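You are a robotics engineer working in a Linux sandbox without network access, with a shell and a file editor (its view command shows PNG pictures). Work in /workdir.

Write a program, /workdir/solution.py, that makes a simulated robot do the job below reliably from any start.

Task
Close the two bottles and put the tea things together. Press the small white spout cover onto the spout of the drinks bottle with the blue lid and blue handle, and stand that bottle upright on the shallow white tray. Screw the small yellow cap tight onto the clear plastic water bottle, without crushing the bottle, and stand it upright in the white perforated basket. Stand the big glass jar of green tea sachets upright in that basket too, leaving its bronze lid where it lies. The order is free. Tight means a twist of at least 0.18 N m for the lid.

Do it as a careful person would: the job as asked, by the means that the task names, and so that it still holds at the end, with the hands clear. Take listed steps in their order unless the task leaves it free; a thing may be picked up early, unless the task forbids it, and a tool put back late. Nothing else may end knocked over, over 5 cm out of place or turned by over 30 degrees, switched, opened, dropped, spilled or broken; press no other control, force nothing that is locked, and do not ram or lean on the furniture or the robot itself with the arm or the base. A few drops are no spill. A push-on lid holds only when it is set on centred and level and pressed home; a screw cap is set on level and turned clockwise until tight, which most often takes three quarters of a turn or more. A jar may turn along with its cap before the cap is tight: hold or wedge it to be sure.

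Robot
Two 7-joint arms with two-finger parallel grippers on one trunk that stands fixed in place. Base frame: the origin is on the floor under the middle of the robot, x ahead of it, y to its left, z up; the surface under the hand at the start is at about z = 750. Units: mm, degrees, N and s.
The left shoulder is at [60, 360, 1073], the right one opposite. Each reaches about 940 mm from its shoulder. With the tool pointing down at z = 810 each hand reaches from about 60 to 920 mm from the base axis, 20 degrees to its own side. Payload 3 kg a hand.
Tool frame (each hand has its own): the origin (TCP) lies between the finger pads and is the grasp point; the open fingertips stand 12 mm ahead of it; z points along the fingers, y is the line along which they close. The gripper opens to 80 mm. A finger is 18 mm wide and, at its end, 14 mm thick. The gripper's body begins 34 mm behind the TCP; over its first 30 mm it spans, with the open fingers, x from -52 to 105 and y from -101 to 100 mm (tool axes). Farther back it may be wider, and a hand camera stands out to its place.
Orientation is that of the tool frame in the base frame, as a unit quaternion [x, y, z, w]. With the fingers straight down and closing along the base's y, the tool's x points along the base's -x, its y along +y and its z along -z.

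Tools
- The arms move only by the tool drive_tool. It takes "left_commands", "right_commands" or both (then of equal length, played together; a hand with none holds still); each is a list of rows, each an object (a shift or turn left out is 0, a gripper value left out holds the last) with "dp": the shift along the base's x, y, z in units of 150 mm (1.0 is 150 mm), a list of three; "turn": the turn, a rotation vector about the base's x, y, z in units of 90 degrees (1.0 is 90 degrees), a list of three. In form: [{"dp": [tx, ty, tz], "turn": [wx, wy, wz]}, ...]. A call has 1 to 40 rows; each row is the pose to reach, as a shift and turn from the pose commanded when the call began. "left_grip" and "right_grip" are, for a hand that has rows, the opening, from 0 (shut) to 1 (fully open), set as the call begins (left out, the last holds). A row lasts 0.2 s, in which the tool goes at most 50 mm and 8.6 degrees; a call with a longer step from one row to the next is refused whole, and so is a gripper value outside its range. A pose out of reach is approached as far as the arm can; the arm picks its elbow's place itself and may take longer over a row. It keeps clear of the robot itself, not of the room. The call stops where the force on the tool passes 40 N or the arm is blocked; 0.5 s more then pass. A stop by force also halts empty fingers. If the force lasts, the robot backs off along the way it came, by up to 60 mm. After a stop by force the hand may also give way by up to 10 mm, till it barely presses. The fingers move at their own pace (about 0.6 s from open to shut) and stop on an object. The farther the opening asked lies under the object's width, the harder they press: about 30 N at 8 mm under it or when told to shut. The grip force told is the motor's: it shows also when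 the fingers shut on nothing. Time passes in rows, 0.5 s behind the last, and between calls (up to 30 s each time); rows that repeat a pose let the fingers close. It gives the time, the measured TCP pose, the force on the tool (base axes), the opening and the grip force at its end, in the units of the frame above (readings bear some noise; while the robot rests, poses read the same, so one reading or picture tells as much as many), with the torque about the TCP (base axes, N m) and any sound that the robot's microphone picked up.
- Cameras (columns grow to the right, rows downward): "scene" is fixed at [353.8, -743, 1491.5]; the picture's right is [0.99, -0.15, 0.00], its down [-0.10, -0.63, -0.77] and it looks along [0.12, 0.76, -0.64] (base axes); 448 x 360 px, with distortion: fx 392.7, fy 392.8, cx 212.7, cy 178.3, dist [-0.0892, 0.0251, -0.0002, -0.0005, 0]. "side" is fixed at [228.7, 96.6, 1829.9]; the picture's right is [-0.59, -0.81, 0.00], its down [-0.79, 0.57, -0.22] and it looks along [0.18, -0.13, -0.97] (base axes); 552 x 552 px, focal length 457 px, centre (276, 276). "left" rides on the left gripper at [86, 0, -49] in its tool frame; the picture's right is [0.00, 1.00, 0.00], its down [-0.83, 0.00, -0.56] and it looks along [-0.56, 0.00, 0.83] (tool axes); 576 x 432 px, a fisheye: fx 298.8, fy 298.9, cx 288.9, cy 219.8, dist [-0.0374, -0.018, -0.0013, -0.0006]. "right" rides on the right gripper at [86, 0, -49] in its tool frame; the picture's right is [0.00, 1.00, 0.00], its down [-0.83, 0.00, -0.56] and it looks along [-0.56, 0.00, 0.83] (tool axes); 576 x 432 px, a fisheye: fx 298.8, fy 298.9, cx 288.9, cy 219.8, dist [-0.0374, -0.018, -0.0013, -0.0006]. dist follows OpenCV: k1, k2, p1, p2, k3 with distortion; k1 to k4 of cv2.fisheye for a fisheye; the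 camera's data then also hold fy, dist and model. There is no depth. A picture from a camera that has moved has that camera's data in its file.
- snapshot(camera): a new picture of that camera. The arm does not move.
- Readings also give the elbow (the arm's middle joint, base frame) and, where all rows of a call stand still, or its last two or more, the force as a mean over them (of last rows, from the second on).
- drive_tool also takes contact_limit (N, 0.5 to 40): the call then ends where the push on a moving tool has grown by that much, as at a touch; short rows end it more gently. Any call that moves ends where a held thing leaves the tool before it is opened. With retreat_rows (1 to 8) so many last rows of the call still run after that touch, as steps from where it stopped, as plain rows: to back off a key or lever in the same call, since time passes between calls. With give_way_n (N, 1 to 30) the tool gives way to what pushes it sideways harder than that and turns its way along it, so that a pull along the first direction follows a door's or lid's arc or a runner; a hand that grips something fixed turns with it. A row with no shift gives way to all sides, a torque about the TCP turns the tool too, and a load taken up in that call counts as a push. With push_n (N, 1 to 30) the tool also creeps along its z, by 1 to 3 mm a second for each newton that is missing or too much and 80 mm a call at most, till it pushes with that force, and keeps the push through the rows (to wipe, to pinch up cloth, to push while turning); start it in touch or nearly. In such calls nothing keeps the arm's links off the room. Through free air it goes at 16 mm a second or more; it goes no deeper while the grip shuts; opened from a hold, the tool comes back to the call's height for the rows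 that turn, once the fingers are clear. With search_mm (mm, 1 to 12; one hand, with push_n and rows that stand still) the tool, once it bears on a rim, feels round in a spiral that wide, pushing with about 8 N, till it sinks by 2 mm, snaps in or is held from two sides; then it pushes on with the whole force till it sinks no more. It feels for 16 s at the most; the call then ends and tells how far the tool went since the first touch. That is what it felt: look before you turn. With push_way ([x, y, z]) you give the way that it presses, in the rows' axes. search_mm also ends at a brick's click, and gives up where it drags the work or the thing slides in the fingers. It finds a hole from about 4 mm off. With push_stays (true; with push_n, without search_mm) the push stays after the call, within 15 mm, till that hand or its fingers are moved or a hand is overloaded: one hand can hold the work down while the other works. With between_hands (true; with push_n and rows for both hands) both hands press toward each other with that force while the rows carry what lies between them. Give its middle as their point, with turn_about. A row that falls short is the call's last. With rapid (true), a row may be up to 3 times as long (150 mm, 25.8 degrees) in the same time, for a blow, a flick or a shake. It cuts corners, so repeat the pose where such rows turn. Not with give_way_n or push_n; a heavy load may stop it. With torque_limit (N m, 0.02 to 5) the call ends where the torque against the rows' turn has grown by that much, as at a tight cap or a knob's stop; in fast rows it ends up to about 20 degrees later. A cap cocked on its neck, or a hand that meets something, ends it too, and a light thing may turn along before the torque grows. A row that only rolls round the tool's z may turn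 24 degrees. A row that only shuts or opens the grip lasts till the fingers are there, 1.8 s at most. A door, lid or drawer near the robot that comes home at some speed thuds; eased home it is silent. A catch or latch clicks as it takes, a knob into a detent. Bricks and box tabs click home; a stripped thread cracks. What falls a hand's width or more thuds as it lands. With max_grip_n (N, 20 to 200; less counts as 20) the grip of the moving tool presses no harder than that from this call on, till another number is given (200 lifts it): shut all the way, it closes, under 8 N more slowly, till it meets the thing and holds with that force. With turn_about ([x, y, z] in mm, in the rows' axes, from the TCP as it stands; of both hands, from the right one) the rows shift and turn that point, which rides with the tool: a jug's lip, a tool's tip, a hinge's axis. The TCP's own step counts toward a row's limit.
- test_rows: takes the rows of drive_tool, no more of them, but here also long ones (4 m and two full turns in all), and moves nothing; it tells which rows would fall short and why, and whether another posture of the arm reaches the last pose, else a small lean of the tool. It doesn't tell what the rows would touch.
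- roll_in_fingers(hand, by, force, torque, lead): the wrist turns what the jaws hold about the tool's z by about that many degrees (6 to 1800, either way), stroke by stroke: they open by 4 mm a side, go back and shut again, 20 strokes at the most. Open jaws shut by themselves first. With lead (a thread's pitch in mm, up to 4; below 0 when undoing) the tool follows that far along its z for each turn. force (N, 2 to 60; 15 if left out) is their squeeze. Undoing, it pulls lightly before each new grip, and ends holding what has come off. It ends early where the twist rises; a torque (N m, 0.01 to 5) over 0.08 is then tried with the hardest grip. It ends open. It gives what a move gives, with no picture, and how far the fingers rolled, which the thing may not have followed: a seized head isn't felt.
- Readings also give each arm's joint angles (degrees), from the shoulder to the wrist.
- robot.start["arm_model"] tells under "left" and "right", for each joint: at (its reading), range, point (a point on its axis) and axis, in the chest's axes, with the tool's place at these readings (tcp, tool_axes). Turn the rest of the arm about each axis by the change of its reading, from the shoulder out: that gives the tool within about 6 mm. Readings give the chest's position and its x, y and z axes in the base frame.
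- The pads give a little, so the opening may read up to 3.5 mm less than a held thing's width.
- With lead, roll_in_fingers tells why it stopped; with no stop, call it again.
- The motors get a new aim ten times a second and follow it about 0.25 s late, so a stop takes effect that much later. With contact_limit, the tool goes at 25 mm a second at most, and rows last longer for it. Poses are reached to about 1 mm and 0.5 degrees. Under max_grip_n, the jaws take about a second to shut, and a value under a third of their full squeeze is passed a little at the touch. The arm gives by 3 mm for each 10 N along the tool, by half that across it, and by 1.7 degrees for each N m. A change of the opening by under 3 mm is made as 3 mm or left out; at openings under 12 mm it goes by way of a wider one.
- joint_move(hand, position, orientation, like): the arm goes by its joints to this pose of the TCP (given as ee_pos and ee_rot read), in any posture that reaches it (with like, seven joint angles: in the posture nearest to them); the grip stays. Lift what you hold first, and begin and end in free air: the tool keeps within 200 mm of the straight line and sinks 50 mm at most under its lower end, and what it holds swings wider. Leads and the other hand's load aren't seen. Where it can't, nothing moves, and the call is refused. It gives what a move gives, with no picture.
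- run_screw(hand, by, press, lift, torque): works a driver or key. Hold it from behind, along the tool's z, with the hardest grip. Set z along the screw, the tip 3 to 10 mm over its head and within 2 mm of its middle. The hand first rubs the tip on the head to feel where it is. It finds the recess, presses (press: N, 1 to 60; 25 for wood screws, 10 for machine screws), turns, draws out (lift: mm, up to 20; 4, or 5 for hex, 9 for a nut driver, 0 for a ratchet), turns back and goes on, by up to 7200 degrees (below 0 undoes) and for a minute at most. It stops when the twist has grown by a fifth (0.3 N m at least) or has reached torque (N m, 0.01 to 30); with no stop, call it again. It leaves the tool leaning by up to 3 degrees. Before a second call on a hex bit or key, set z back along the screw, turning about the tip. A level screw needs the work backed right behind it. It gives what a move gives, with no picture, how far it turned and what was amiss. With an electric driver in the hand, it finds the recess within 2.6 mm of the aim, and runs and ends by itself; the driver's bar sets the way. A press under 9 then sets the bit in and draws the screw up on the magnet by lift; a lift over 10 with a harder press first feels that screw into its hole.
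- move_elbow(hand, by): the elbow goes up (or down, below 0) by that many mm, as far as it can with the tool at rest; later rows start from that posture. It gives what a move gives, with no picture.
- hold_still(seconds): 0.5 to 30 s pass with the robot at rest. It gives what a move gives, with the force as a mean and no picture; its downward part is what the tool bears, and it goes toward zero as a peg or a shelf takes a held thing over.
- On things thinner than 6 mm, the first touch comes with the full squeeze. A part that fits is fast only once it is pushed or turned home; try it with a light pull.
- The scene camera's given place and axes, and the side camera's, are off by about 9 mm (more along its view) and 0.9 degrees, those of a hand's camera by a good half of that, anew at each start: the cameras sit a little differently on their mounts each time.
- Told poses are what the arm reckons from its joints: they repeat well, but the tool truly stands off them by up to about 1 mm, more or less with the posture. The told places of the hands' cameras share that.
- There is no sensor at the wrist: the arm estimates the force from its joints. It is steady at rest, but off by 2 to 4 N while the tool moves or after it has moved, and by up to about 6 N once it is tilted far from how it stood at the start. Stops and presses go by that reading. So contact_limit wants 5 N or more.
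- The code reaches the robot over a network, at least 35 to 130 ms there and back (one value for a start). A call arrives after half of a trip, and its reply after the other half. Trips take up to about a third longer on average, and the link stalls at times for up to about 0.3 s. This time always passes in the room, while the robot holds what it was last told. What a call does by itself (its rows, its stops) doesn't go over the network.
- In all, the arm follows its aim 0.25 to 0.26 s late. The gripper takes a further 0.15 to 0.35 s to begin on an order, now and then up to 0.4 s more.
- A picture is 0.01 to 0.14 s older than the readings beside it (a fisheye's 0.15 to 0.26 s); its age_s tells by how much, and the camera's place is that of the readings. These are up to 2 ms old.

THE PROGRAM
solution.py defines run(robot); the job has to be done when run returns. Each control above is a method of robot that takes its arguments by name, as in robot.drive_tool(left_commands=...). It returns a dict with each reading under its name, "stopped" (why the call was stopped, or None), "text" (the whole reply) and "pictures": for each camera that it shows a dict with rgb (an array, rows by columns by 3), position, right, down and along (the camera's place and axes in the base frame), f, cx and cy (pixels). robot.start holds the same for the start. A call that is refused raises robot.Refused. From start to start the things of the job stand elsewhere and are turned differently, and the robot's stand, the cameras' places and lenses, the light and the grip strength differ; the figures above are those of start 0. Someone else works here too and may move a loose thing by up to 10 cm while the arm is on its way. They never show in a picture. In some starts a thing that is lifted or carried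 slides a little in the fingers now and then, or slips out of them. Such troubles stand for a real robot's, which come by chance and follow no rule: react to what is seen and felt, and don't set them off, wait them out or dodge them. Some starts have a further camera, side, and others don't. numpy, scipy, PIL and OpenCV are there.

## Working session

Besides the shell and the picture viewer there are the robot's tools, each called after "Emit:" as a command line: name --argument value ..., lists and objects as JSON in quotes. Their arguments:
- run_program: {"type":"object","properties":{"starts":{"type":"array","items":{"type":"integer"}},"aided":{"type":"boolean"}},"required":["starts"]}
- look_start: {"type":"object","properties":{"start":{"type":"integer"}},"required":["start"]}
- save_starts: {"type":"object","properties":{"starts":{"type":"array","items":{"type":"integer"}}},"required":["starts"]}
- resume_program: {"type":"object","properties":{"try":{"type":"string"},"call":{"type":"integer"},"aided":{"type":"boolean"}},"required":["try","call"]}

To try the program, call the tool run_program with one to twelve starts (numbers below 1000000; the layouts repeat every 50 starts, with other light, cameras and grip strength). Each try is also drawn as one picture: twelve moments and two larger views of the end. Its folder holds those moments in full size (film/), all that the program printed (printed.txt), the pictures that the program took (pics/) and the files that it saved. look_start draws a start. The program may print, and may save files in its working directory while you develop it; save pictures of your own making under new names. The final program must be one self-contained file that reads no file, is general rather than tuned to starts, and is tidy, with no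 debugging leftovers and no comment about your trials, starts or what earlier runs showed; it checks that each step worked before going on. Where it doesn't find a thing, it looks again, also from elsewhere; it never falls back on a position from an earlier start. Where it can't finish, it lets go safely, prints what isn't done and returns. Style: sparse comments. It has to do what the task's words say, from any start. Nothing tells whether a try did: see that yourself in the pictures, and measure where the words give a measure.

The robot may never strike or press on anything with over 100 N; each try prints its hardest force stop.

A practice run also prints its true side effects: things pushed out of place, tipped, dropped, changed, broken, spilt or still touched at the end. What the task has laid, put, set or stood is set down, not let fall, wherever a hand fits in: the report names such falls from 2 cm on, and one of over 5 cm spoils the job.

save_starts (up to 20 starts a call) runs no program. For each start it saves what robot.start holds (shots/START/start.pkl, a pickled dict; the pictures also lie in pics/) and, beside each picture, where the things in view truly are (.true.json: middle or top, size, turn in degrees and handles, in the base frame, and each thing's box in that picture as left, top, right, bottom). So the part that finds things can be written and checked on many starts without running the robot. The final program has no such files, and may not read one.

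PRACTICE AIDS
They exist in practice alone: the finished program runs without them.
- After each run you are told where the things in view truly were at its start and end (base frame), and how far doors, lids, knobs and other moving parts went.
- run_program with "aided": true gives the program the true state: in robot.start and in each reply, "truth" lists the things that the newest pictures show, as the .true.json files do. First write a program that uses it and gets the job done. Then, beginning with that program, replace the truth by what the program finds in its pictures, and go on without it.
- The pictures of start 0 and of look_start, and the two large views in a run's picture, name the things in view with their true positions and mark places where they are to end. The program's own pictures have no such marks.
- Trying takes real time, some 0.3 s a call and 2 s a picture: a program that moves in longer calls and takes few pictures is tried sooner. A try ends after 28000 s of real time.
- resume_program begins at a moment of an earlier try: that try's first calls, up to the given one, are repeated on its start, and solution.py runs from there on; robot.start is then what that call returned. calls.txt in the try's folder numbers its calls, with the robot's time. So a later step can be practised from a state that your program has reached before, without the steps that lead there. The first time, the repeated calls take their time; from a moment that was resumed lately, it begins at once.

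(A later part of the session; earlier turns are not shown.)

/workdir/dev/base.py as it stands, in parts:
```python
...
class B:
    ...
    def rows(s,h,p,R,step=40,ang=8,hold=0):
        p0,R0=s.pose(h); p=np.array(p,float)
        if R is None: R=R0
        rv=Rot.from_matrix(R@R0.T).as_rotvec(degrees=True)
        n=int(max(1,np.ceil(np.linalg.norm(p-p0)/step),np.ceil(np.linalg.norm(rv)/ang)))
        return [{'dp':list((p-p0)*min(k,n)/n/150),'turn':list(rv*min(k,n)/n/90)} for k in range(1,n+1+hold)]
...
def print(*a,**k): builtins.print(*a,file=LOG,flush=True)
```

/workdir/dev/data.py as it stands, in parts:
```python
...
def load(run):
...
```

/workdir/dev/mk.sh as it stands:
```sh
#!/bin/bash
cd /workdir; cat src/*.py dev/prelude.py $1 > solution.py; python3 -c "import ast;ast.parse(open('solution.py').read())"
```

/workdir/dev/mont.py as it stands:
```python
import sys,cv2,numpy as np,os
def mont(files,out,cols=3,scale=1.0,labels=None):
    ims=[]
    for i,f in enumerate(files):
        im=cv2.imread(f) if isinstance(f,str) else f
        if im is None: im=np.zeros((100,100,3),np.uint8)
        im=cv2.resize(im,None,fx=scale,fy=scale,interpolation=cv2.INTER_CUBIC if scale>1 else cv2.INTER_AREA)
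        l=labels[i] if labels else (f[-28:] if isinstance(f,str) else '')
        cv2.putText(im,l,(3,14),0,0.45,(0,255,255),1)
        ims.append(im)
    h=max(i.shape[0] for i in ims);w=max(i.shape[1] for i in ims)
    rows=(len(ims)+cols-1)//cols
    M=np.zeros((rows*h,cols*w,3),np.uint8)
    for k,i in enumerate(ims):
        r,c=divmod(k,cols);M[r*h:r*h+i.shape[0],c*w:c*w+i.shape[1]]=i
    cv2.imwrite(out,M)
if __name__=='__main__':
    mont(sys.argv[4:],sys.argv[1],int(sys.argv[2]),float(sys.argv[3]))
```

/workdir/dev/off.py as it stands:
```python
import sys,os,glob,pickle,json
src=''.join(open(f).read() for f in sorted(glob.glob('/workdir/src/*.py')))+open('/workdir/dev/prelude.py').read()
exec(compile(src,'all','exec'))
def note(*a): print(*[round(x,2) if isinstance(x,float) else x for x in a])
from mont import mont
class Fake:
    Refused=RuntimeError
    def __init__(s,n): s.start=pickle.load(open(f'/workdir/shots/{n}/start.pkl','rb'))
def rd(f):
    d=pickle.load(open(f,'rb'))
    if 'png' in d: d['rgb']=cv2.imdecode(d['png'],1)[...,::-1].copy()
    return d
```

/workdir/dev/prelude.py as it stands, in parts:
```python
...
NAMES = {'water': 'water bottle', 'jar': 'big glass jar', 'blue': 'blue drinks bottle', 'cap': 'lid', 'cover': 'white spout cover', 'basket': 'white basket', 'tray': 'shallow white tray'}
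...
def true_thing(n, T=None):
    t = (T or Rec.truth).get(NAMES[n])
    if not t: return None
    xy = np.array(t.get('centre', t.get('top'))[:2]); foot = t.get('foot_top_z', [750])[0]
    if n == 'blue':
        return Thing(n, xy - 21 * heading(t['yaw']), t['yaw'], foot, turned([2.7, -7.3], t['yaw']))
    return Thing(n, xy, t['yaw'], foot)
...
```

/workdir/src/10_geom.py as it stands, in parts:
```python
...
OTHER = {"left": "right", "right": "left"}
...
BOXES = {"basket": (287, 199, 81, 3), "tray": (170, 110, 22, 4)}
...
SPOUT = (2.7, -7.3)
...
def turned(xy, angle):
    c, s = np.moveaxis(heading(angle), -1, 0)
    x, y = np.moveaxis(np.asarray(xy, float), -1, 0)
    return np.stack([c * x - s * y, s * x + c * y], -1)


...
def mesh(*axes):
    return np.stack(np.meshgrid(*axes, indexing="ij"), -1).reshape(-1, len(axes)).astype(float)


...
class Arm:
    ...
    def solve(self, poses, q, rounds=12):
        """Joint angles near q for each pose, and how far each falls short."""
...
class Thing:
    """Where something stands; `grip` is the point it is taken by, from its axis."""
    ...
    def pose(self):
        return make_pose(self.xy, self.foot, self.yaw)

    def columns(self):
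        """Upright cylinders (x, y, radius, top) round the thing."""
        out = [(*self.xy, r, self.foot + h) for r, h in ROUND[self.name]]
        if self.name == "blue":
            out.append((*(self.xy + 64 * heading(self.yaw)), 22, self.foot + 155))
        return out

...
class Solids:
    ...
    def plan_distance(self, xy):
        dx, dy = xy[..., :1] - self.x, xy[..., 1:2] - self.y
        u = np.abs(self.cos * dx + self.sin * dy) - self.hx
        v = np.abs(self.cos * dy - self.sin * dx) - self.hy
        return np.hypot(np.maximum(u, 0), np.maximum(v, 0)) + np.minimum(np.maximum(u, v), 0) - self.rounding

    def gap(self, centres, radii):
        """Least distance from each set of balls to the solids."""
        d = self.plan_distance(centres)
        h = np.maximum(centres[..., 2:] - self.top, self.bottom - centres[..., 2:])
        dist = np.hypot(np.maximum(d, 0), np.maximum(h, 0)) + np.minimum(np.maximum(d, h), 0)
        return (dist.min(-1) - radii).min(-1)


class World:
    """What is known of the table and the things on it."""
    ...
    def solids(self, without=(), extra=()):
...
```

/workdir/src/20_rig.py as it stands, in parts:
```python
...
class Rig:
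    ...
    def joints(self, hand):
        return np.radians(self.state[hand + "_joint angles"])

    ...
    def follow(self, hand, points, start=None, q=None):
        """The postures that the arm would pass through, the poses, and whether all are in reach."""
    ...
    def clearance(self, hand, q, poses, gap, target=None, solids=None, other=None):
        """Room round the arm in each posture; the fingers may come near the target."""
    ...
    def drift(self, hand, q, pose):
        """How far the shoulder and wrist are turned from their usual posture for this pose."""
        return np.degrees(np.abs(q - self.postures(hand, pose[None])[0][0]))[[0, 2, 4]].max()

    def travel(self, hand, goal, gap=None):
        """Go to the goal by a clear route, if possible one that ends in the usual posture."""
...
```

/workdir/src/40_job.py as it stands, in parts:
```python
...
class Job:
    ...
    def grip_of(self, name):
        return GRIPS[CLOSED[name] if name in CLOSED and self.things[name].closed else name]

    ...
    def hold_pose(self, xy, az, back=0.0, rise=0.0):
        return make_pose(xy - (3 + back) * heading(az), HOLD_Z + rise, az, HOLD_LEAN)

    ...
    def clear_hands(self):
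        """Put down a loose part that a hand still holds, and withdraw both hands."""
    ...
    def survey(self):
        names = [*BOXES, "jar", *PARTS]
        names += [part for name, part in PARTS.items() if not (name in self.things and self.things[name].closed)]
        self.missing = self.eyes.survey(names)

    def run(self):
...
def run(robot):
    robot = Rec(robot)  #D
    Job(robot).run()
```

Emit:
run_program --starts '[1,5]' --aided true

```text
start 1: the program crashed; ended at 0 s after 0 calls; force stops 0; side effects: none; picture: runs/017_start1/film.png
truly, at the start (base frame, mm): blue bottle lid middle [601.0, -55.0, 920.0], turned -76.0 degrees; water bottle middle [889.0, 114.0, 856.0], turned 24.0 degrees; blue drinks bottle middle [605.0, -74.0, 831.0], turned -76.0 degrees; shallow white tray middle [470.0, 287.0, 761.0], turned 2.0 degrees; white basket top [387.0, -120.0, 753.0], turned 84.0 degrees; big glass jar middle [755.0, -38.0, 850.0], turned -90.0 degrees; tall carton inner long flap middle [826.0, 391.0, 1288.0], turned to 168.3 degrees (shut 0.0, open 175.0); biscuit tub lid middle [867.0, 389.0, 1025.0], turned -90.0 degrees; tall carton near short flap middle [734.0, 569.0, 1276.0], turned to -0.0 degrees (shut 0.0, open 175.0); white plastic basket middle [387.0, -120.0, 790.0], turned 84.0 degrees; biscuit tub middle [867.0, 389.0, 966.0], turned -90.0 degrees; tea sachet middle [723.0, -43.0, 822.0], turned -79.0 degrees; tea sachet middle [712.0, -27.0, 819.0], turned 79.0 degrees; tea sachet middle [751.0, -44.0, 821.0], turned 79.0 degrees; tall open carton middle [848.0, 553.0, 1091.0], turned -98.0 degrees; tea sachet middle [766.0, -67.0, 818.0], turned 31.0 degrees
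truly, at the end (base frame, mm): blue bottle lid middle [601.0, -55.0, 920.0], turned -76.0 degrees; water bottle middle [889.0, 114.0, 856.0], turned 24.0 degrees; blue drinks bottle middle [605.0, -74.0, 831.0], turned -76.0 degrees; shallow white tray middle [470.0, 287.0, 761.0], turned 2.0 degrees; white basket top [387.0, -120.0, 753.0], turned 84.0 degrees; big glass jar middle [755.0, -38.0, 850.0], turned -90.0 degrees; tall carton inner long flap middle [826.0, 391.0, 1288.0], turned to 168.3 degrees (shut 0.0, open 175.0); biscuit tub lid middle [867.0, 389.0, 1025.0], turned -90.0 degrees; tall carton near short flap middle [734.0, 569.0, 1276.0], turned to -0.0 degrees (shut 0.0, open 175.0); white plastic basket middle [387.0, -120.0, 790.0], turned 84.0 degrees; biscuit tub middle [867.0, 389.0, 966.0], turned -90.0 degrees; tea sachet middle [723.0, -43.0, 822.0], turned -79.0 degrees; tea sachet middle [712.0, -27.0, 819.0], turned 79.0 degrees; tea sachet middle [751.0, -44.0, 821.0], turned 79.0 degrees; tall open carton middle [848.0, 553.0, 1091.0], turned -98.0 degrees; tea sachet middle [766.0, -67.0, 818.0], turned 31.0 degrees
truly, parts that move: tall carton inner long flap turns from 0 (shut) to 175 (open) degrees: 168.3 at the start, 168.3 to 168.3 on the way, 168.3 at the end; tall carton near short flap turns from 0 (shut) to 175 (open) degrees: -0 at the start, -0 to -0 on the way, -0 at the end
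Traceback (most recent call last):
  File "solution.py", line 1518, in run
    Job(robot).run()
    ~~~~~~~~~~~~~~^^
  File "solution.py", line 1498, in run
    self.clear_hands()
    ~~~~~~~~~~~~~~~~^^
  File "solution.py", line 1486, in clear_hands
    self.rig.park(hand)
    ~~~~~~~~~~~~~^^^^^^
  File "solution.py", line 498, in park
    self.travel(hand, self.parked[hand])
    ~~~~~~~~~~~^^^^^^^^^^^^^^^^^^^^^^^^^
  File "solution.py", line 462, in travel
    here = self.clearance(hand, self.joints(hand), start, width)
  File "solution.py", line 411, in clearance
    solids = solids or self.world.solids([target])
                       ~~~~~~~~~~~~~~~~~^^^^^^^^^^
  File "solution.py", line 256, in solids
    return Solids(rows + self.litter + self.clutter())
                                       ~~~~~~~~~~~~^^
  File "solution.py", line 259, in clutter
    cx, cy = self.corner
    ^^^^^^
TypeError: cannot unpack non-iterable NoneType object

start 5: the program crashed; ended at 0 s after 0 calls; force stops 0; side effects: none; picture: runs/017_start5/film.png
truly, at the start (base frame, mm): blue bottle lid middle [621.0, -210.0, 920.0], turned 146.0 degrees; water bottle middle [777.0, 292.0, 856.0], turned -155.0 degrees; blue drinks bottle middle [605.0, -198.0, 831.0], turned 146.0 degrees; shallow white tray middle [330.0, 293.0, 761.0], turned -90.0 degrees; white basket top [310.0, -152.0, 753.0], turned -107.0 degrees; big glass jar middle [655.0, 11.0, 850.0], turned -90.0 degrees; green bag of rice crackers middle [695.0, -470.0, 1145.0], turned -88.0 degrees; tall carton inner long flap middle [726.0, 441.0, 1288.0], turned to 168.3 degrees (shut 0.0, open 175.0); tea sachet middle [612.0, 23.0, 819.0], turned 79.0 degrees; lid middle [530.0, 200.0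, 756.0], turned -90.0 degrees; tea sachet middle [648.0, 44.0, 818.0], turned -154.0 degrees; white spout cover middle [490.0, 90.0, 765.0], turned -90.0 degrees; tea sachet middle [623.0, 7.0, 822.0], turned -79.0 degrees; biscuit tub lid middle [767.0, 439.0, 1025.0], turned -90.0 degrees; tea sachet middle [651.0, 6.0, 821.0], turned 79.0 degrees; tea sachet middle [675.0, 15.0, 817.0], turned 34.0 degrees
truly, at the end (base frame, mm): blue bottle lid middle [621.0, -210.0, 920.0], turned 146.0 degrees; water bottle middle [777.0, 292.0, 856.0], turned -155.0 degrees; blue drinks bottle middle [605.0, -198.0, 831.0], turned 146.0 degrees; shallow white tray middle [330.0, 293.0, 761.0], turned -90.0 degrees; white basket top [310.0, -152.0, 753.0], turned -107.0 degrees; big glass jar middle [655.0, 11.0, 850.0], turned -90.0 degrees; green bag of rice crackers middle [695.0, -470.0, 1145.0], turned -88.0 degrees; tall carton inner long flap middle [726.0, 441.0, 1288.0], turned to 168.3 degrees (shut 0.0, open 175.0); tea sachet middle [612.0, 23.0, 819.0], turned 79.0 degrees; lid middle [530.0, 200.0, 756.0], turned -90.0 degrees; tea sachet middle [648.0, 44.0, 818.0], turned -154.0 degrees; white spout cover middle [490.0, 90.0, 765.0], turned -90.0 degrees; tea sachet middle [623.0, 7.0, 822.0], turned -79.0 degrees; biscuit tub lid middle [767.0, 439.0, 1025.0], turned -90.0 degrees; tea sachet middle [651.0, 6.0, 821.0], turned 79.0 degrees; tea sachet middle [675.0, 15.0, 817.0], turned 34.0 degrees
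truly, parts that move: tall carton inner long flap turns from 0 (shut) to 175 (open) degrees: 168.3 at the start, 168.3 to 168.3 on the way, 168.3 at the end
Traceback (most recent call last):
  File "solution.py", line 1518, in run
    Job(robot).run()
    ~~~~~~~~~~~~~~^^
  File "solution.py", line 1498, in run
    self.clear_hands()
    ~~~~~~~~~~~~~~~~^^
  File "solution.py", line 1486, in clear_hands
    self.rig.park(hand)
    ~~~~~~~~~~~~~^^^^^^
  File "solution.py", line 498, in park
    self.travel(hand, self.parked[hand])
    ~~~~~~~~~~~^^^^^^^^^^^^^^^^^^^^^^^^^
  File "solution.py", line 462, in travel
    here = self.clearance(hand, self.joints(hand), start, width)
  File "solution.py", line 411, in clearance
    solids = solids or self.world.solids([target])
                       ~~~~~~~~~~~~~~~~~^^^^^^^^^^
  File "solution.py", line 256, in solids
    return Solids(rows + self.litter + self.clutter())
                                       ~~~~~~~~~~~~^^
  File "solution.py", line 259, in clutter
    cx, cy = self.corner
    ^^^^^^
TypeError: cannot unpack non-iterable NoneType object
```

```bash
cd /workdir && python3 - <<'EOF'
p='src/40_job.py'; s=open(p).read()
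s=s.replace('''                self.clear_hands()
                self.survey()
''','''                if self.things:
                    self.clear_hands()
                self.survey()
''')
open(p,'w').write(s)
EOF
dev/mk.sh dev/empty.py; cat > dev/undef.py <<'EOF'
import ast,sys,builtins,symtable
src=open(sys.argv[1]).read(); top=symtable.symtable(src,'x','exec')
g={s.get_name() for s in top.get_symbols() if s.is_assigned() or s.is_imported() or s.is_namespace()}
used=set()
def walk(t):
    for s in t.get_symbols():
        if s.is_referenced() and (s.is_global() or t is top):
            used.add(s.get_name())
            if s.get_name() not in g and not hasattr(builtins,s.get_name()): print('undefined',s.get_name(),'in',t.get_name())
    for c in t.get_children(): walk(c)
walk(top); print('unused',sorted(g-used))
EOF
python3 dev/undef.py solution.py
```

```text
unused ['RING_Z', '_time', 'minimize', 'run']
```

Emit:
run_program --starts '[5]' --aided true

```text
start 5: the program ran to its end; ended at 509 s after 229 calls; force stops 1, the hardest at 40 N; side effects: none; picture: runs/018_start5/film.png
truly, at the start (base frame, mm): blue bottle lid middle [621.0, -210.0, 920.0], turned 146.0 degrees; water bottle middle [777.0, 292.0, 856.0], turned -155.0 degrees; blue drinks bottle middle [605.0, -198.0, 831.0], turned 146.0 degrees; shallow white tray middle [330.0, 293.0, 761.0], turned -90.0 degrees; white basket top [310.0, -152.0, 753.0], turned -107.0 degrees; big glass jar middle [655.0, 11.0, 850.0], turned -90.0 degrees; green bag of rice crackers middle [695.0, -470.0, 1145.0], turned -88.0 degrees; tall carton inner long flap middle [726.0, 441.0, 1288.0], turned to 168.3 degrees (shut 0.0, open 175.0); tea sachet middle [612.0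, 23.0, 819.0], turned 79.0 degrees; lid middle [530.0, 200.0, 756.0], turned -90.0 degrees; tea sachet middle [648.0, 44.0, 818.0], turned -154.0 degrees; white spout cover middle [490.0, 90.0, 765.0], turned -90.0 degrees; tea sachet middle [623.0, 7.0, 822.0], turned -79.0 degrees; biscuit tub lid middle [767.0, 439.0, 1025.0], turned -90.0 degrees; tea sachet middle [651.0, 6.0, 821.0], turned 79.0 degrees; tea sachet middle [675.0, 15.0, 817.0], turned 34.0 degrees
truly, at the end (base frame, mm): blue bottle lid middle [330.0, 293.0, 924.0], turned 147.0 degrees; water bottle middle [290.0, -219.0, 859.0], turned -169.0 degrees; blue drinks bottle middle [314.0, 304.0, 835.0], turned 147.0 degrees; shallow white tray middle [330.0, 293.0, 761.0], turned -90.0 degrees; white basket top [310.0, -152.0, 753.0], turned -107.0 degrees; big glass jar middle [323.0, -111.0, 853.0], turned -86.0 degrees; white spout cover middle [332.0, 300.0, 939.0], turned -89.0 degrees; lid middle [290.0, -219.0, 963.0], turned 3.0 degrees; tall carton near short flap middle [634.0, 618.0, 1276.0], turned to -0.0 degrees (shut 0.0, open 175.0); green bag of rice crackers middle [695.0, -470.0, 1145.0], turned -88.0 degrees
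truly, parts that move: tall carton inner long flap turns from 0 (shut) to 175 (open) degrees: 168.3 at the start, 168.3 to 168.3 on the way, 168.3 at the end; controller thumb stick turns from 0 (shut) to 22 (open) degrees: 0 at the start, 0 to 0 on the way, 0 at the end; controller grip button slides from 0 (shut) to 3 (open) mm: -0 at the start, -0 to -0 on the way, -0 at the end; tall carton near short flap turns from 0 (shut) to 175 (open) degrees: -0 at the start, -0 to -0 on the way, -0 at the end; controller menu button slides from 0 (shut) to 1 (open) mm: -0 at the start, -0 to -0 on the way, -0 at the end; controller power button slides from 0 (shut) to 1 (open) mm: -0 at the start, -0 to -0 on the way, -0 at the end
```

```bash
cd /workdir; cut -c1-170 runs/018_start5/log.txt | grep -v -E "see (basket|tray|cap|cover)"
```

```text
[30|58] corner [200. 495.] [array([-1.7, -2.7, -0.7, -0.3,  0.6, -0.3]), array([-4.3,  5.4,  0.5,  0.4,  0.2, -0.2])]
[30|58]   see jar [654.2  10.6]  score 1.92 [1.9] [-0.8 -0.4] 
[30|58]    water/capped 2.15 0.77
[30|58]   see water [778.  291.9]  score 2.15 [2.1] [ 1.  -0.1] 
[30|58]   see blue [ 622.2 -210. ]  score 2.36 [2.4] [ 0.  -0.3] -2.0
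[30|58] litter [[545, -335, 90, 25, 55], [587, 354, 3, 64, 27], [770, -151, 90, 31, 35]]
[30|58] STEP screw the cap tight onto the water bottle
[30|58] transfer water left [60.  0.  0.] [45.  0.  0.] [778.  291.9] [448.  20.]
[32|82]    water/capped 2.23 0.46
[32|82]   see water [777.4 293.2]  score 2.23 [0.4 1.2] 
[34|83]    water/capped 2.43 0.54
[34|83]   see water [776.8 291.7]  score 2.43 [-0.2 -0.3] 
[40|98] set down water True [-0.5 -0.5 -0.5  0.   0. ] 26.1
[43|104] station [448.   20.8] left -80.0 45
[52|121]    water/capped 2.65 0.75
[52|121]   see water [446.8  20. ]  score 2.65 [-0.2 -0. ] 
[54|128]    water/capped 2.41 0.74
[54|128]   see water [446.9  20.5]  score 2.41 [-0.1  0.5] 
[57|135] hold left [446.3  23.3 882.4 -80.2  79.8] F [-4.0, 2.8, -2.1] M [-0.24, -0.26, 0.62] gap 62.4 gf 19.6 q [ 120  -96 -111  152    4  -15 -114] 
[59|136]    water/capped 2.6 0.87
[59|136]   see water [447.1  19.7]  score 2.6 [ 0.1 -0.3] 
[59|136]   slide cap [ 0.4  0.4 -0.4] 0.5 true [ 0.   1.5 -0.1] 0
[61|137]    water/capped 1.97 0.65
[61|137]   see water [447.4  20. ]  score 1.97 [ 0.4 -0. ] 
[61|137]   slide cap [ 0.4  0.4 -0.2] 0.46 true [ 0.1  0.7 -0.2] 1
[64|142] seat cap 0.0 [ 0.  0. -0.]
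[66|171] STOP the twist at the wrist rose to the torque asked for
[66|171] rolled 222.0 the twist at the wrist rose to the torque asked for 
[66|171]     T cap [448.0, 21.0, 960.0] yaw 5.0 tilt 0 [954.0, 967.0]
[66|171]     T water [447.0, 21.0, 857.0] yaw -170.0 tilt 0 [750.0, 963.0]
[68|175] twist 0.38 0.32 [447.5  20.4 967.2   7.6   0.5] 30.4
[73|182]    water/capped 0.84 1.93
[73|182]   see water [447.   20.1] closed score 1.93 [ 0.  -0.9] 
[73|182]     T cap [447.0, 21.0, 960.0] yaw 3.0 tilt 0 [954.0, 967.0]
[73|182]     T water [447.0, 21.0, 856.0] yaw -170.0 tilt 0 [750.0, 963.0]
[76|191] unwind [  1.5  -2.   22.9 111.9   0.6  69.9  24.3] 1.07
[94|229]   see jar [654.2  10.1]  score 2.5 [2.5] [-0.8 -0.9] 
[94|229]    water/capped 2.39 3.38
[94|229]   see water [447.3  20.1] closed score 4.06 [4.1] [ 0.3 -0.9] 
[94|229]   see blue [ 622.4 -210.2]  score 2.79 [2.8] [ 0.3 -0.5] -2.0
[94|229] STEP stand the jar in the basket
[94|229] transfer jar left [-30.   0.  -1.] [-30.   0.  -1.] [654.2  10.1] [ 322.9 -110.4]
[96|236]   see jar [654.6  10.5]  score 1.72 [-0.4 -0.5] 
[98|237]   see jar [656.1   9.9]  score 1.38 [ 1.1 -1.1] 
[103|248]   confirm basket 0.51 0.51 [-0.1  0.8  0.   0.2  0. ]
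[105|252] set down jar True [ 0.1  0.1  4.8 -0.  -0.1] 3.6
[124|293]   see jar [ 320.1 -112.7]  score 2.3 [2.3] [-2.9 -1.7] 
[124|293]    water/capped 2.38 3.29
[124|293]   see water [447.   20.4] closed score 3.95 [4.] [-0.  -0.6] 
[124|293]   see blue [ 622.1 -210.1]  score 2.78 [2.8] [-0.  -0.4] -2.0
[124|293] STEP stand the water bottle in the basket
[124|293] transfer water left [-45.   0.   0.] [-45.   0.   0.] [447.   20.4] [ 288.3 -219.4]
[126|299]    water/capped 0.63 2.07
[126|299]   see water [447.2  21.1] closed score 2.07 [0.2 0.1] 
[128|300]    water/capped 0.88 2.05
[128|300]   see water [447.7  20.4] closed score 2.05 [ 0.7 -0.6] 
[133|313]   confirm basket 0.49 0.49 [ 0.8  2.2  0.  -0.4  0. ]
[135|318] set down water True [ 0.3 -0.2 -0.2  0.   0.3] 30.7
[154|360]   see jar [ 318.3 -112.3]  score 2.28 [2.3] [-4.7 -1.3] 
[154|360]    water/capped 1.11 2.99
[154|360]   see water [ 288.5 -219.7] closed score 3.59 [3.6] [-1.5 -0.7] 
[154|360]   see blue [ 622.2 -210. ]  score 2.8 [2.8] [ 0.  -0.3] -2.0
[154|360] STEP stand the drinks bottle on the tray
[154|360] transfer blue right [30.  0.  0.] [30.  0.  0.] [ 622.2 -210. ] [329.3 293.6]
[156|366]    blue/spout/covered 2.57 2.78 0.14
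[156|366]   see blue [ 622.2 -210. ]  score 2.57 [-0.9 -2.2] -2.0
[158|368]    blue/spout/covered 2.56 2.61 0.25
[158|368]   see blue [ 621.6 -209.9]  score 2.56 [-1.  -1.6] -2.0
[162|380]   confirm tray 0.42 0.42 [-0.1 -2.7  0.   1.5  0. ]
[164|384] set down blue True [-0.3  0.3  0.5  0.   0.1] 10.9
[176|408] unwind [-26.4  -2.6  50.2 111.7   2.2  69.9  22.4] 1.81
[186|431]   see jar [ 318.7 -112.9]  score 2.34 [2.3] [-4.3 -1.9] 
[186|431]    water/capped 0.9 2.89
[186|431]   see water [ 289.2 -219.6] closed score 3.47 [3.5] [-0.8 -0.6] 
[186|431]   see blue [327.1 296.7]  score 1.95 [2.] [-5.1  3.7] 13.0
[186|431] STEP press the cover onto the spout
[186|431] cover right 30.0 0.03
[192|442] STOP stopped in row 1 (right hand): the force on the tool passed its limit at 40 N (the readings are from after the stop); the commanded pose is now the measure
[198|450]    blue/spout/covered 2.55 2.67 0.07
[198|450]   see blue [329.8 293.2]  score 2.55 [-1.5 -1.7] 13.0
[198|450]   slide cover [-0.4 -0.3 -0.4] 0.4 true [ 0.2  0.6 -0.3] 1
[200|452]    blue/spout/covered 2.1 1.74 0.17
[200|452]   see blue [330.3 292.5]  score 1.74 [-0.6 -2. ] 13.0
[200|452]   slide cover [-0.1 -0.1 -0.6] 0.43 true [-0.8  0.6 -0.4] 1
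[205|459] seat cover 0.5 [-0. -0. -0.]
[206|462] push12  right [332.2 300.2 949.9  29.9   0.3] F [-1.3, -1.0, 12.2] M [0.01, -0.11, -0.07] gap 22.4 gf 35.0 q [ 40  42  36  84 -26  63  52] 
[206|462]     T cover [332.0, 301.0, 940.0] yaw -89.0 tilt 1 [924.0, 956.0]
[207|464] push18  right [332.2 300.5 949.8  29.9   0.4] F [-1.6, -2.0, 17.6] M [0.03, -0.01, -0.09] gap 22.4 gf 35.1 q [ 40  42  36  84 -26  63  52] 
[207|464]     T cover [332.0, 301.0, 940.0] yaw -89.0 tilt 1 [924.0, 956.0]
[208|466] HEARD stops so far: 1, the hardest at 40 N
[208|466] push24 heard: snap right [332.2 300.9 948.8  29.9   0.4] F [-1.0, -3.7, 22.9] M [0.09, 0.17, -0.12] gap 22.4 gf 35.0 q [ 40  42  36  84 -26  62  52] 
[208|466]     T cover [332.0, 301.0, 939.0] yaw -89.0 tilt 1 [923.0, 955.0]
[212|471]    blue/spout/covered 2.28 0.55 1.51
[212|471]   see blue [331.4 292.7] closed score 1.51 [-0.3 -1. ] 12.0
[229|509]   see jar [ 319.9 -112.5]  score 2.29 [2.3] [-3.1 -1.5] 
[229|509]    water/capped 1.02 2.94
[229|509]   see water [ 289.5 -219.7] closed score 3.53 [3.5] [-0.5 -0.7] 
[229|509]   see blue [328.9 296. ] closed score 2.01 [2.] [-5.2  3.6] 18.0
```

```bash
cd /workdir && sed -n '186,196p' runs/018_start5/calls.txt | cut -c1-220; grep -E "^\[(18[7-9]|19[0-7])\|" runs/018_start5/log.txt | cut -c1-400; cat runs/018_start5/printed.txt
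```

```text
186 431.3 s drive_tool
187 437.9 s drive_tool
188 438.0 s snapshot
189 439.1 s drive_tool
190 439.3 s snapshot
191 441.3 s drive_tool
192 442.3 s drive_tool
193 443.5 s drive_tool
194 447.3 s drive_tool
195 448.3 s drive_tool
196 449.3 s drive_tool
[188|438]   see cover [490.6  89. ]  score 2.67 [ 0.6 -1. ] 
[190|439]   see cover [490.6  88.6]  score 2.67 [ 0.6 -1.4] 
[192|442] STOP stopped in row 1 (right hand): the force on the tool passed its limit at 40 N (the readings are from after the stop); the commanded pose is now the measured one
```

View /workdir/runs/018_start5/film.png

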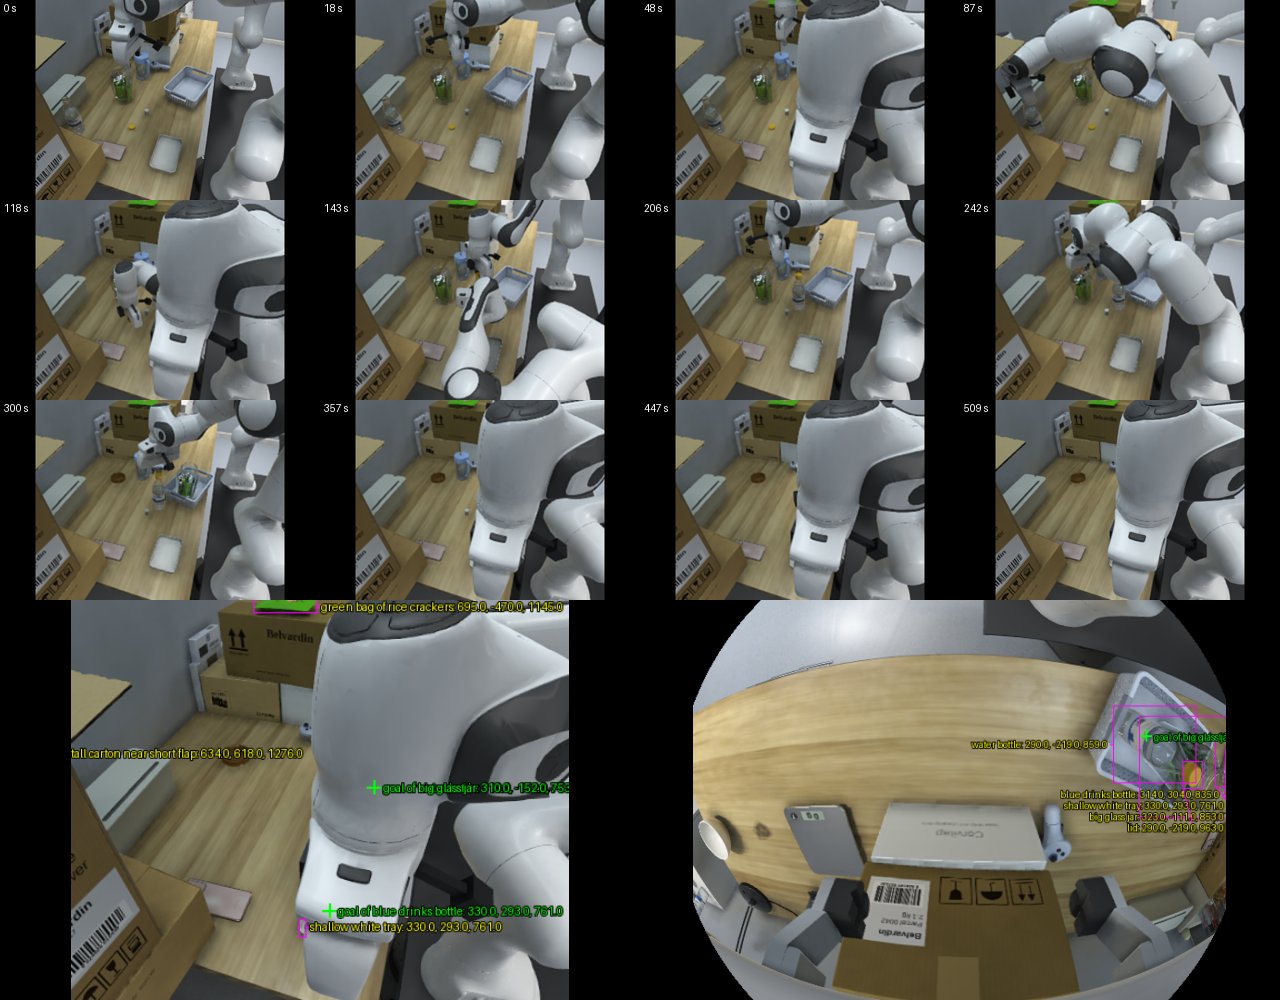

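```bash
cd /workdir/dev && cat > r1.py <<'EOF'
from data import *
def job_at(run,n,start):
    fs=sorted(glob.glob(f'{run}/v*.pkl')); T={}
    for f in fs:
        d=pickle.load(open(f,'rb'))
        if d['n']>n: break
        last=d
        for t in d['truth'] or []: T[t['name']]=t
    job=Job(Fake(start)); w=job.world; rig=job.rig
    for k in NAMES: w.things[k]=true_thing(k,T)
    import re
    L=open(run+'/log.txt').read()
    w.corner=np.array(re.search(r'corner \[(.*?)\]',L).group(1).split(),float)
    w.litter=[(*r,17,0,805) for r in eval(re.search(r'litter (.*)',L).group(1))]
    rig.state=dict(rig.state,**last['state'])
    return job
if __name__=='__main__':
    job=job_at('/workdir/runs/018_start5',52,5); rig=job.rig; del job.things['cap']
    print(rig.pose('left'),np.degrees(rig.joints('left')),rig.pose('right'))
    def mv(h,route,gap=None):
        print(np.array(route)); q,path,ok=rig.follow(h,route); print(np.c_[np.degrees(q),rig.clearance(h,q,path,80)][::2].round().astype(int),rig.drift(h,q[-1],path[-1]))
    rig.move=mv
    rig.travel('left',job.hold_pose(np.array([446.8,20]),-80,65,65),80)
    for f in sorted(glob.glob('/workdir/runs/018_start5/v*.pkl'))[:20]:
        d=pickle.load(open(f,'rb')); print(d['n'],d['tag'],np.round(d['state']['left_joint angles']).astype(int),np.round(d['state']['right_joint angles']).astype(int))
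EOF
python3 r1.py
```

```text
[ 259.9   529.1  1149.7    -0.23    0.  ] [  0.9 -64.8 -26.8 151.  -23.9  91.1 -11.9] [ 447.8    20.4  1080.     45.03    0.04]
[[ 259.9   529.1  1164.07   -0.23    0.  ]
 [ 424.99  224.19 1076.87  -80.      3.78]
 [ 414.08  205.58  990.78  -80.     80.  ]
 [ 434.99   86.97  947.    -80.     80.  ]]
[[   1  -64  -26  149  -23   93  -12  237]
 [   8  -64  -24  152  -21   89  -16  207]
 [  16  -62  -22  154  -19   85  -20  167]
 [  24  -57  -22  155  -17   79  -25  130]
 [  32  -51  -22  154  -16   73  -32   98]
 [  40  -42  -24  151  -15   67  -39   96]
 [  48  -33  -27  147  -13   61  -49   65]
 [  51  -40  -37  157   -4   45  -59   82]
 [  59  -47  -53  164    5   31  -73  102]
 [  68  -59  -73  169   11   21  -89  126]
 [  73  -76  -93  169   12   18 -106  110]
 [  87  -79  -97  168   12    6 -108  104]
 [  99  -84 -101  164   12   -4 -110   77]] 87.48402194561321
2 first [ 11 -24   3 129   5  94  12] [ 15  -5   5 109   0  76  19]
4 first [ 11 -24   3 129   5  94  12] [ 13 -24   1 129   5  94  13]
8 survey [ 13 -11   7 122   2  69  20] [ -4 -62 -24 151 -21  90 -16]
10 survey [ 15   2   6 112   0  66 -39] [ -4 -62 -24 151 -21  90 -16]
12 survey [  20   -8    9  125   -8   59 -116] [ -4 -62 -24 151 -21  90 -16]
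15 survey [ 21   2  14 112   0  66  84] [ -4 -62 -24 151 -21  90 -16]
17 survey [ 33 -32  -7 149  -4  63 -61] [ -4 -62 -24 151 -21  90 -16]
20 survey [-13 -60 -19 152 -16  87 -22] [ 16 -10   5 122   1  69  20]
22 survey [-13 -60 -19 152 -16  87 -22] [ 18   1   3 113   0  66 -39]
24 survey [-13 -60 -19 152 -16  87 -22] [  23   -8    6  125   -8   58 -116]
27 survey [-13 -60 -19 152 -16  87 -22] [ 23   2  11 112  -1  66  85]
29 survey [-13 -60 -19 152 -16  87 -22] [ 35 -32  -9 148  -5  64 -60]
32 look_water [-4 35 13 77 -7 69 69] [-11 -61 -20 152 -17  87 -20]
34 look_water [-4 36 12 80 -8 65 70] [-11 -61 -20 152 -17  87 -20]
45 look_cap [  1 -65 -27 151 -24  91 -12] [ 34  52  22  79 -22  52  16]
47 look_cap [  1 -65 -27 151 -24  91 -12] [ 34  55  21  79 -22  50  16]
52 look_water [  1 -65 -27 151 -24  91 -12] [ 16  -1  28 118   1  62  -1]
54 look_water [ 105  -86 -103  162    9   -8 -109] [ 16  -1  28 118   1  62  -1]
59 look_water [ 120  -96 -111  152    4  -15 -114] [ 16   2  28 123  -1  55   0]
61 look_water [ 120  -96 -111  152    4  -15 -114] [ 17   5  28 125  -4  50   2]
```

```bash
cd /workdir && tail -25 runs/016_start5/log.txt | cut -c1-330; grep -n -B3 -A12 "joint_move" runs/016_start5/solution.py | head -60; grep joint_move runs/016_*/calls.txt | head -20
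```

```text
[33|74] STOP stopped (right hand): the arm was blocked; the commanded pose is now the measured one
[33|74] missing [] shift [-50.  50.]
[33|74] STEP screw the cap tight
[33|74] transfer water left [60.  0.  0.] [60.  0.  0.] [777. 292.] [448. 370.]
[34|83] STOP stopped in row 5 (right hand): the arm was blocked; the commanded pose is now the measured one
[34|83] SETBACK the left arm was stopped on its way: stopped in row 5 (right hand): the arm was blocked; the commanded pose is now the measured one ~~~~~~~~~^^^^^^^^^^^^^^^^^^^^^^^^^^^^^^^^^^^
459-            self.travel(hand, pose)
460-        if np.abs(np.degrees(self.joints(hand)) - PARKED_JOINTS).max() > 35:
461-            with suppress(self.robot.Refused):
462:                self.call("joint_move", hand=hand, position=pose[:3].tolist(), orientation=[0, 1, 0, 0],
463-                          like=PARKED_JOINTS)
464-
465-    def carry_route(self, hand, name, start, goal, q=None):
466-        """A low way for the held thing, round tall things and over flat ones, and its cost."""
467-        thing, solids = self.world.things[name], self.world.solids([name])
468-        columns = np.array(thing.columns())[[0, -1] if name == "blue" else [0]]
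469-        offsets = turned(columns[:, :2] - start[:2], -start[3])
470-        height = solids.top - TABLE
471-        low = height < 100
472-
473-        def assess(xy):
474-            gone, left = (np.linalg.norm(xy - p[:2], axis=1) for p in (start, goal))
runs/016_start1/calls.txt:7 11.4 s joint_move
runs/016_start1/calls.txt:30 66.5 s joint_move
runs/016_start1/calls.txt:44 102.8 s joint_move
runs/016_start1/calls.txt:67 171.6 s joint_move
runs/016_start2/calls.txt:6 7.7 s joint_move
runs/016_start2/calls.txt:122 273.0 s joint_move
runs/016_start3/calls.txt:7 10.5 s joint_move
runs/016_start3/calls.txt:30 65.7 s joint_move
runs/016_start3/calls.txt:107 258.9 s joint_move
runs/016_start3/calls.txt:122 293.8 s joint_move
runs/016_start4/calls.txt:6 9.1 s joint_move
runs/016_start4/calls.txt:8 15.0 s joint_move
runs/016_start4/calls.txt:20 43.1 s joint_move
runs/016_start4/calls.txt:32 71.2 s joint_move
runs/016_start4/calls.txt:124 305.7 s joint_move
runs/016_start4/calls.txt:187 449.8 s joint_move
runs/016_start5/calls.txt:6 8.1 s joint_move
runs/016_start5/calls.txt:8 12.8 s joint_move
runs/016_start5/calls.txt:20 44.2 s joint_move
runs/016_start5/calls.txt:33 74.2 s joint_move
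```

```bash
cd /workdir/dev && cat > mock.py <<'EOF'
"""Kinematic stand-in for planning checks: python3 mock.py [-v] layouts (>=100: shuffled layouts)"""
from off import *
import off,time,inspect
V='-v' in sys.argv
if not V: off.note=lambda *a:None
off.st=lambda *a:None; off.tr=lambda *a:None
def truth(n):
    T={}
    for f in glob.glob(f'/workdir/shots/{n}/pics/*.true.json'):
        for t in json.load(open(f))['things']: T[t['name']]=t
    for f in sorted(glob.glob(f'/workdir/runs/*_start{n}/v*survey.pkl')+glob.glob(f'/workdir/runs/*_start{n+50}/v*survey.pkl'))[:10]:
        for t in pickle.load(open(f,'rb'))['truth'] or []: T.setdefault(t['name'],t)
    th={k:true_thing(k,T) for k in NAMES}
    d=np.round((th['jar'].xy-[705,-38.5])/50)*50
    th['cap']=Thing('cap',d+[580,150]); th['cover']=Thing('cover',d+[540,40])
    return th,d
def base(d):
    w=World(); w.corner=np.array([250,445.])+d
    w.litter=[(637+d[0],304+d[1],4,64,27,17,0,805),(822+d[0],-200+d[1],0,35,30,17,0,805),(597+d[0],-385+d[1],0,56,22,17,0,805)]
    return w
def layout(n):
    if n<100:
        th,d=truth(n); w=base(d); w.things.update(th); return w if all(th.values()) else None
    rng=np.random.default_rng(n)
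    while True:
        th,d=truth(rng.integers(30)); w=base(d); w.things.update({k:th[k] for k in('jar','cap','cover')}); ok=True
        for k in('basket','tray','water','blue'):
            for _ in range(30):
                t,e=truth(rng.integers(30)); t=t[k]
                if t is None: continue
                if k in BOXES and abs(e[0]-d[0])>50: continue
                t.xy=t.xy-e+d+rng.uniform(-25,25,2)
                if k=='blue': t.yaw=rng.uniform(-180,180); t.grip=turned(SPOUT,t.yaw)
                S=w.solids()
                if k in BOXES: g=S.plan_distance(t.xy+turned(mesh(*[np.linspace(-.5,.5,9)]*2)*BOXES[k][:2],t.yaw)).min()
                else: g=min(S.plan_distance(np.array(c[:2])).min()-c[2] for c in t.columns())
                if g>(3 if k in BOXES else 8): w.things[k]=t; break
            else: ok=False
        if ok: return w
class MRobot(Fake):
    def snapshot(s,**k): pass
class MRig(Rig):
    def call(s,control,**a):
        S=s.state=dict(s.state,stopped=None,text=''); s.calls+=1
        h=a.get('hand') or ('left' if 'left_commands' in a else 'right'); arm=s.arms[h]; q=s.joints(h)
        who=[f.function for f in inspect.stack(0)[1:6]]
        if control=='joint_move': q=arm.solve(s.pose(h)[None],np.radians(a['like']))[0][0]
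        if control=='roll_in_fingers': S['fingers rolled']=230; S['stopped']='torque'
        if control=='drive_tool':
            g=a.get(h+'_grip')
            if g is not None: S[h+'_finger_gap']=g*80 if g>0 else 62 if 'steadying' in who else 30.5 if 'tighten' in who else s.job.width
            if a.get('push_n',0)>15: s.heard+='snap'
            if 'tighten' in who: S[OTHER[h]+'_moment']=[0,0,S[OTHER[h]+'_moment'][2]-0.4]
            p0=np.array(S[h+'_ee_pos']); R0=Rotation.from_quat(S[h+'_ee_rot']); last=np.zeros(6); rows=a[h+'_commands']
            assert len(rows)<=40
            for r in rows:
                x=np.r_[r.get('dp',[0,0,0]),r.get('turn',[0,0,0])]
                assert np.linalg.norm((x-last)[:3])*150<=50 and (Rotation.from_rotvec(x[3:]*90,degrees=True)*Rotation.from_rotvec(last[3:]*90,degrees=True).inv()).magnitude()<=np.radians(8.6),(who,x,last); last=x
                p=p0+x[:3]*150
                if 'contact_limit' in a and ('set_down' in who or 'seat' in who): p[2]=max(p[2],p0[2]+rows[-1]['dp'][2]*150+(6 if 'set_down' in who else 4))
                S[h+'_ee_pos']=p; S[h+'_ee_rot']=(Rotation.from_rotvec(x[3:]*90,degrees=True)*R0).as_quat()
                pose=s.pose(h); s.angles[h]=pose[3:]; q,short=arm.solve(pose[None],q); q=q[0]
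                if short[0]>3: s.bad.add(('short',who[2],who[3]))
                skip=[n for n in (s.job.load.get(h),s.job.target) if n]+(['water'] if 'steadying' in who else [])
                room=s.clearance(h,q,pose,s.gap(h),solids=s.world.solids(skip))
                if room<s.room[0]: s.room=(round(float(room)),*who[1:4])
            d=s.drift(h,q,pose)
            if d>s.worst[0] and pose[2]<1040: s.worst=(round(float(d)),*who[2:5])
        S[h+'_joint angles']=np.degrees(q)
        return S
class MEyes(Eyes):
    def snap(s,h): return None
    def find_table(s,v): s.world.corner=s.true.corner; s.table=1
    def find(s,v,n):
        if n not in s.things and n in s.true.things: s.things[n]=s.true.things.pop(n)
        return True
    def find_litter(s,v): s.world.litter=s.true.litter
    def look(s,h,n):
        j=s.job; j.target=n
        if n=='blue' and 'snap' in s.rig.heard: s.things[n].closed=True
        j.width=j.grip_of(n)[2]; return s.things[n]
    def confirm(s,h,b): pass
    def slide(s,*a): return np.zeros(3)
off.Rig=MRig; off.Eyes=MEyes; off.calibrate=lambda v:None
def make(n):
    w=layout(n)
    if w is None: return None
    job=Job(MRobot(n%30)); r=job.rig; r.job=job.eyes.job=job; job.eyes.true=w; job.target=None
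    r.calls=0; r.bad=set(); r.room=(99,); r.worst=(0,)
    return job
if __name__=='__main__':
    for n in [int(a) for a in sys.argv[1:] if a[0]!='-']:
        job=make(n); t=time.time()
        if job is None: continue
        job.run(); r=job.rig
        print(n,'calls',r.calls,'room',*r.room,'| drift',*r.worst,r.bad or '','%.0fs'%(time.time()-t),flush=True)
EOF
export OMP_NUM_THREADS=1 OPENBLAS_NUM_THREADS=1; (timeout 550 python3 mock.py $(seq 0 14) > /tmp/m1.txt 2>&1 &) ; timeout 550 python3 mock.py $(seq 15 29) > /tmp/m2.txt 2>&1; sleep 5; cat /tmp/m1.txt /tmp/m2.txt
```

```text
Traceback (most recent call last):
  File "/workdir/dev/mock.py", line 95, in <module>
    job.run(); r=job.rig
    ~~~~~~~^^
  File "all", line 1500, in run
  File "all", line 1491, in survey
  File "all", line 1019, in survey
  File "all", line 1002, in learn_room
  File "all", line 371, in move
  File "all", line 352, in drive
  File "/workdir/dev/mock.py", line 65, in call
    room=s.clearance(h,q,pose,s.gap(h),solids=s.world.solids(skip))
                                              ~~~~~~~~~~~~~~^^^^^^
  File "all", line 256, in solids
  File "all", line 259, in clutter
TypeError: cannot unpack non-iterable NoneType object
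Traceback (most recent call last):
  File "/workdir/dev/mock.py", line 95, in <module>
    job.run(); r=job.rig
    ~~~~~~~^^
  File "all", line 1500, in run
  File "all", line 1491, in survey
  File "all", line 1019, in survey
  File "all", line 1002, in learn_room
  File "all", line 371, in move
  File "all", line 352, in drive
  File "/workdir/dev/mock.py", line 65, in call
    room=s.clearance(h,q,pose,s.gap(h),solids=s.world.solids(skip))
                                              ~~~~~~~~~~~~~~^^^^^^
  File "all", line 256, in solids
  File "all", line 259, in clutter
TypeError: cannot unpack non-iterable NoneType object
```

```bash
cd /workdir/dev && sed -i 's/job.eyes.true=w; job.target=None/job.eyes.true=w; job.target=None; job.world.corner=w.corner/' mock.py && cat > mm.sh <<'EOF'
#!/bin/bash
# mm.sh FROM TO
cd /workdir/dev; export OMP_NUM_THREADS=1 OPENBLAS_NUM_THREADS=1
timeout 570 python3 mock.py $(seq $1 2 $2) > /tmp/m1.txt 2>&1 &
timeout 570 python3 mock.py $(seq $(($1+1)) 2 $2) > /tmp/m2.txt 2>&1; wait; cat /tmp/m1.txt /tmp/m2.txt | cut -c1-170
EOF
chmod +x mm.sh; ./mm.sh 0 29
```

```text
0 calls 163 room 13 grip take fetch | drift 50 let_go set_down transfer  18s
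2 calls 161 room 17 grip take fetch | drift 107 steadying __enter__ screw_cap {('short', 'steadying', '__enter__')} 18s
4 calls 164 room 8 feel take fetch | drift 137 steadying __enter__ screw_cap  18s
6 calls 165 room 16 grip take fetch | drift 44 let_go press_cover run  19s
8 calls 161 room 23 grip take fetch | drift 42 let_go press_cover run  16s
10 calls 163 room 20 move take transfer | drift 48 take transfer move_thing  14s
12 calls 167 room 28 glide carry transfer | drift 126 let_go set_down transfer  18s
14 calls 163 room 22 grip take fetch | drift 44 steadying __enter__ screw_cap  15s
16 calls 160 room 6 grip take fetch | drift 40 travel take transfer  17s
18 calls 158 room 16 glide carry transfer | drift 37 set_down transfer move_thing  16s
20 calls 164 room 12 feel steadying __enter__ | drift 54 set_down transfer move_thing  21s
22 calls 162 room 1 move learn_room survey | drift 109 steadying __enter__ screw_cap {('short', 'steadying', '__enter__')} 17s
24 calls 155 room 10 move learn_room survey | drift 49 steadying __enter__ screw_cap  17s
26 calls 162 room 6 move travel tour | drift 101 steadying __exit__ screw_cap  25s
setback (press the cover onto the spout): no hand reaches both the cover and the spout
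setback (press the cover onto the spout): no hand reaches both the cover and the spout
setback (press the cover onto the spout): no hand reaches both the cover and the spout
setback (press the cover onto the spout): no hand reaches both the cover and the spout
setback (press the cover onto the spout): no hand reaches both the cover and the spout
not done: press the cover onto the spout
28 calls 203 room 13 glide carry transfer | drift 130 let_go set_down transfer  18s
1 calls 167 room 16 feel take fetch | drift 152 steadying __enter__ screw_cap  16s
3 calls 160 room 21 feel take fetch | drift 39 screw_cap run <module>  16s
5 calls 155 room 16 move travel take | drift 115 steadying __exit__ screw_cap  16s
7 calls 159 room 20 glide carry transfer | drift 42 let_go set_down transfer  18s
setback (press the cover onto the spout): no hand reaches both the cover and the spout
setback (press the cover onto the spout): no hand reaches both the cover and the spout
setback (press the cover onto the spout): no hand reaches both the cover and the spout
setback (press the cover onto the spout): no hand reaches both the cover and the spout
setback (press the cover onto the spout): no hand reaches both the cover and the spout
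not done: press the cover onto the spout
9 calls 212 room 10 move travel unwind | drift 167 let_go set_down transfer  36s
11 calls 155 room -7 move learn_room survey | drift 37 travel take transfer  18s
13 calls 168 room 14 grip take fetch | drift 57 set_down transfer move_thing  16s
15 calls 171 room 21 feel take transfer | drift 26 set_down transfer move_thing  16s
17 calls 170 room -2 feel take fetch | drift 139 set_down transfer move_thing  35s
19 calls 155 room 6 move travel tour | drift 40 travel take transfer  22s
21 calls 166 room 32 grip take fetch | drift 136 let_go set_down transfer  18s
23 calls 163 room 18 glide carry transfer | drift 119 let_go set_down transfer  19s
25 calls 166 room 8 move steadying __exit__ | drift 46 steadying __exit__ screw_cap  14s
27 calls 166 room 31 move steadying __enter__ | drift 141 let_go set_down transfer  15s
29 calls 157 room 12 feel take fetch | drift 42 screw_cap run <module>  17s
```

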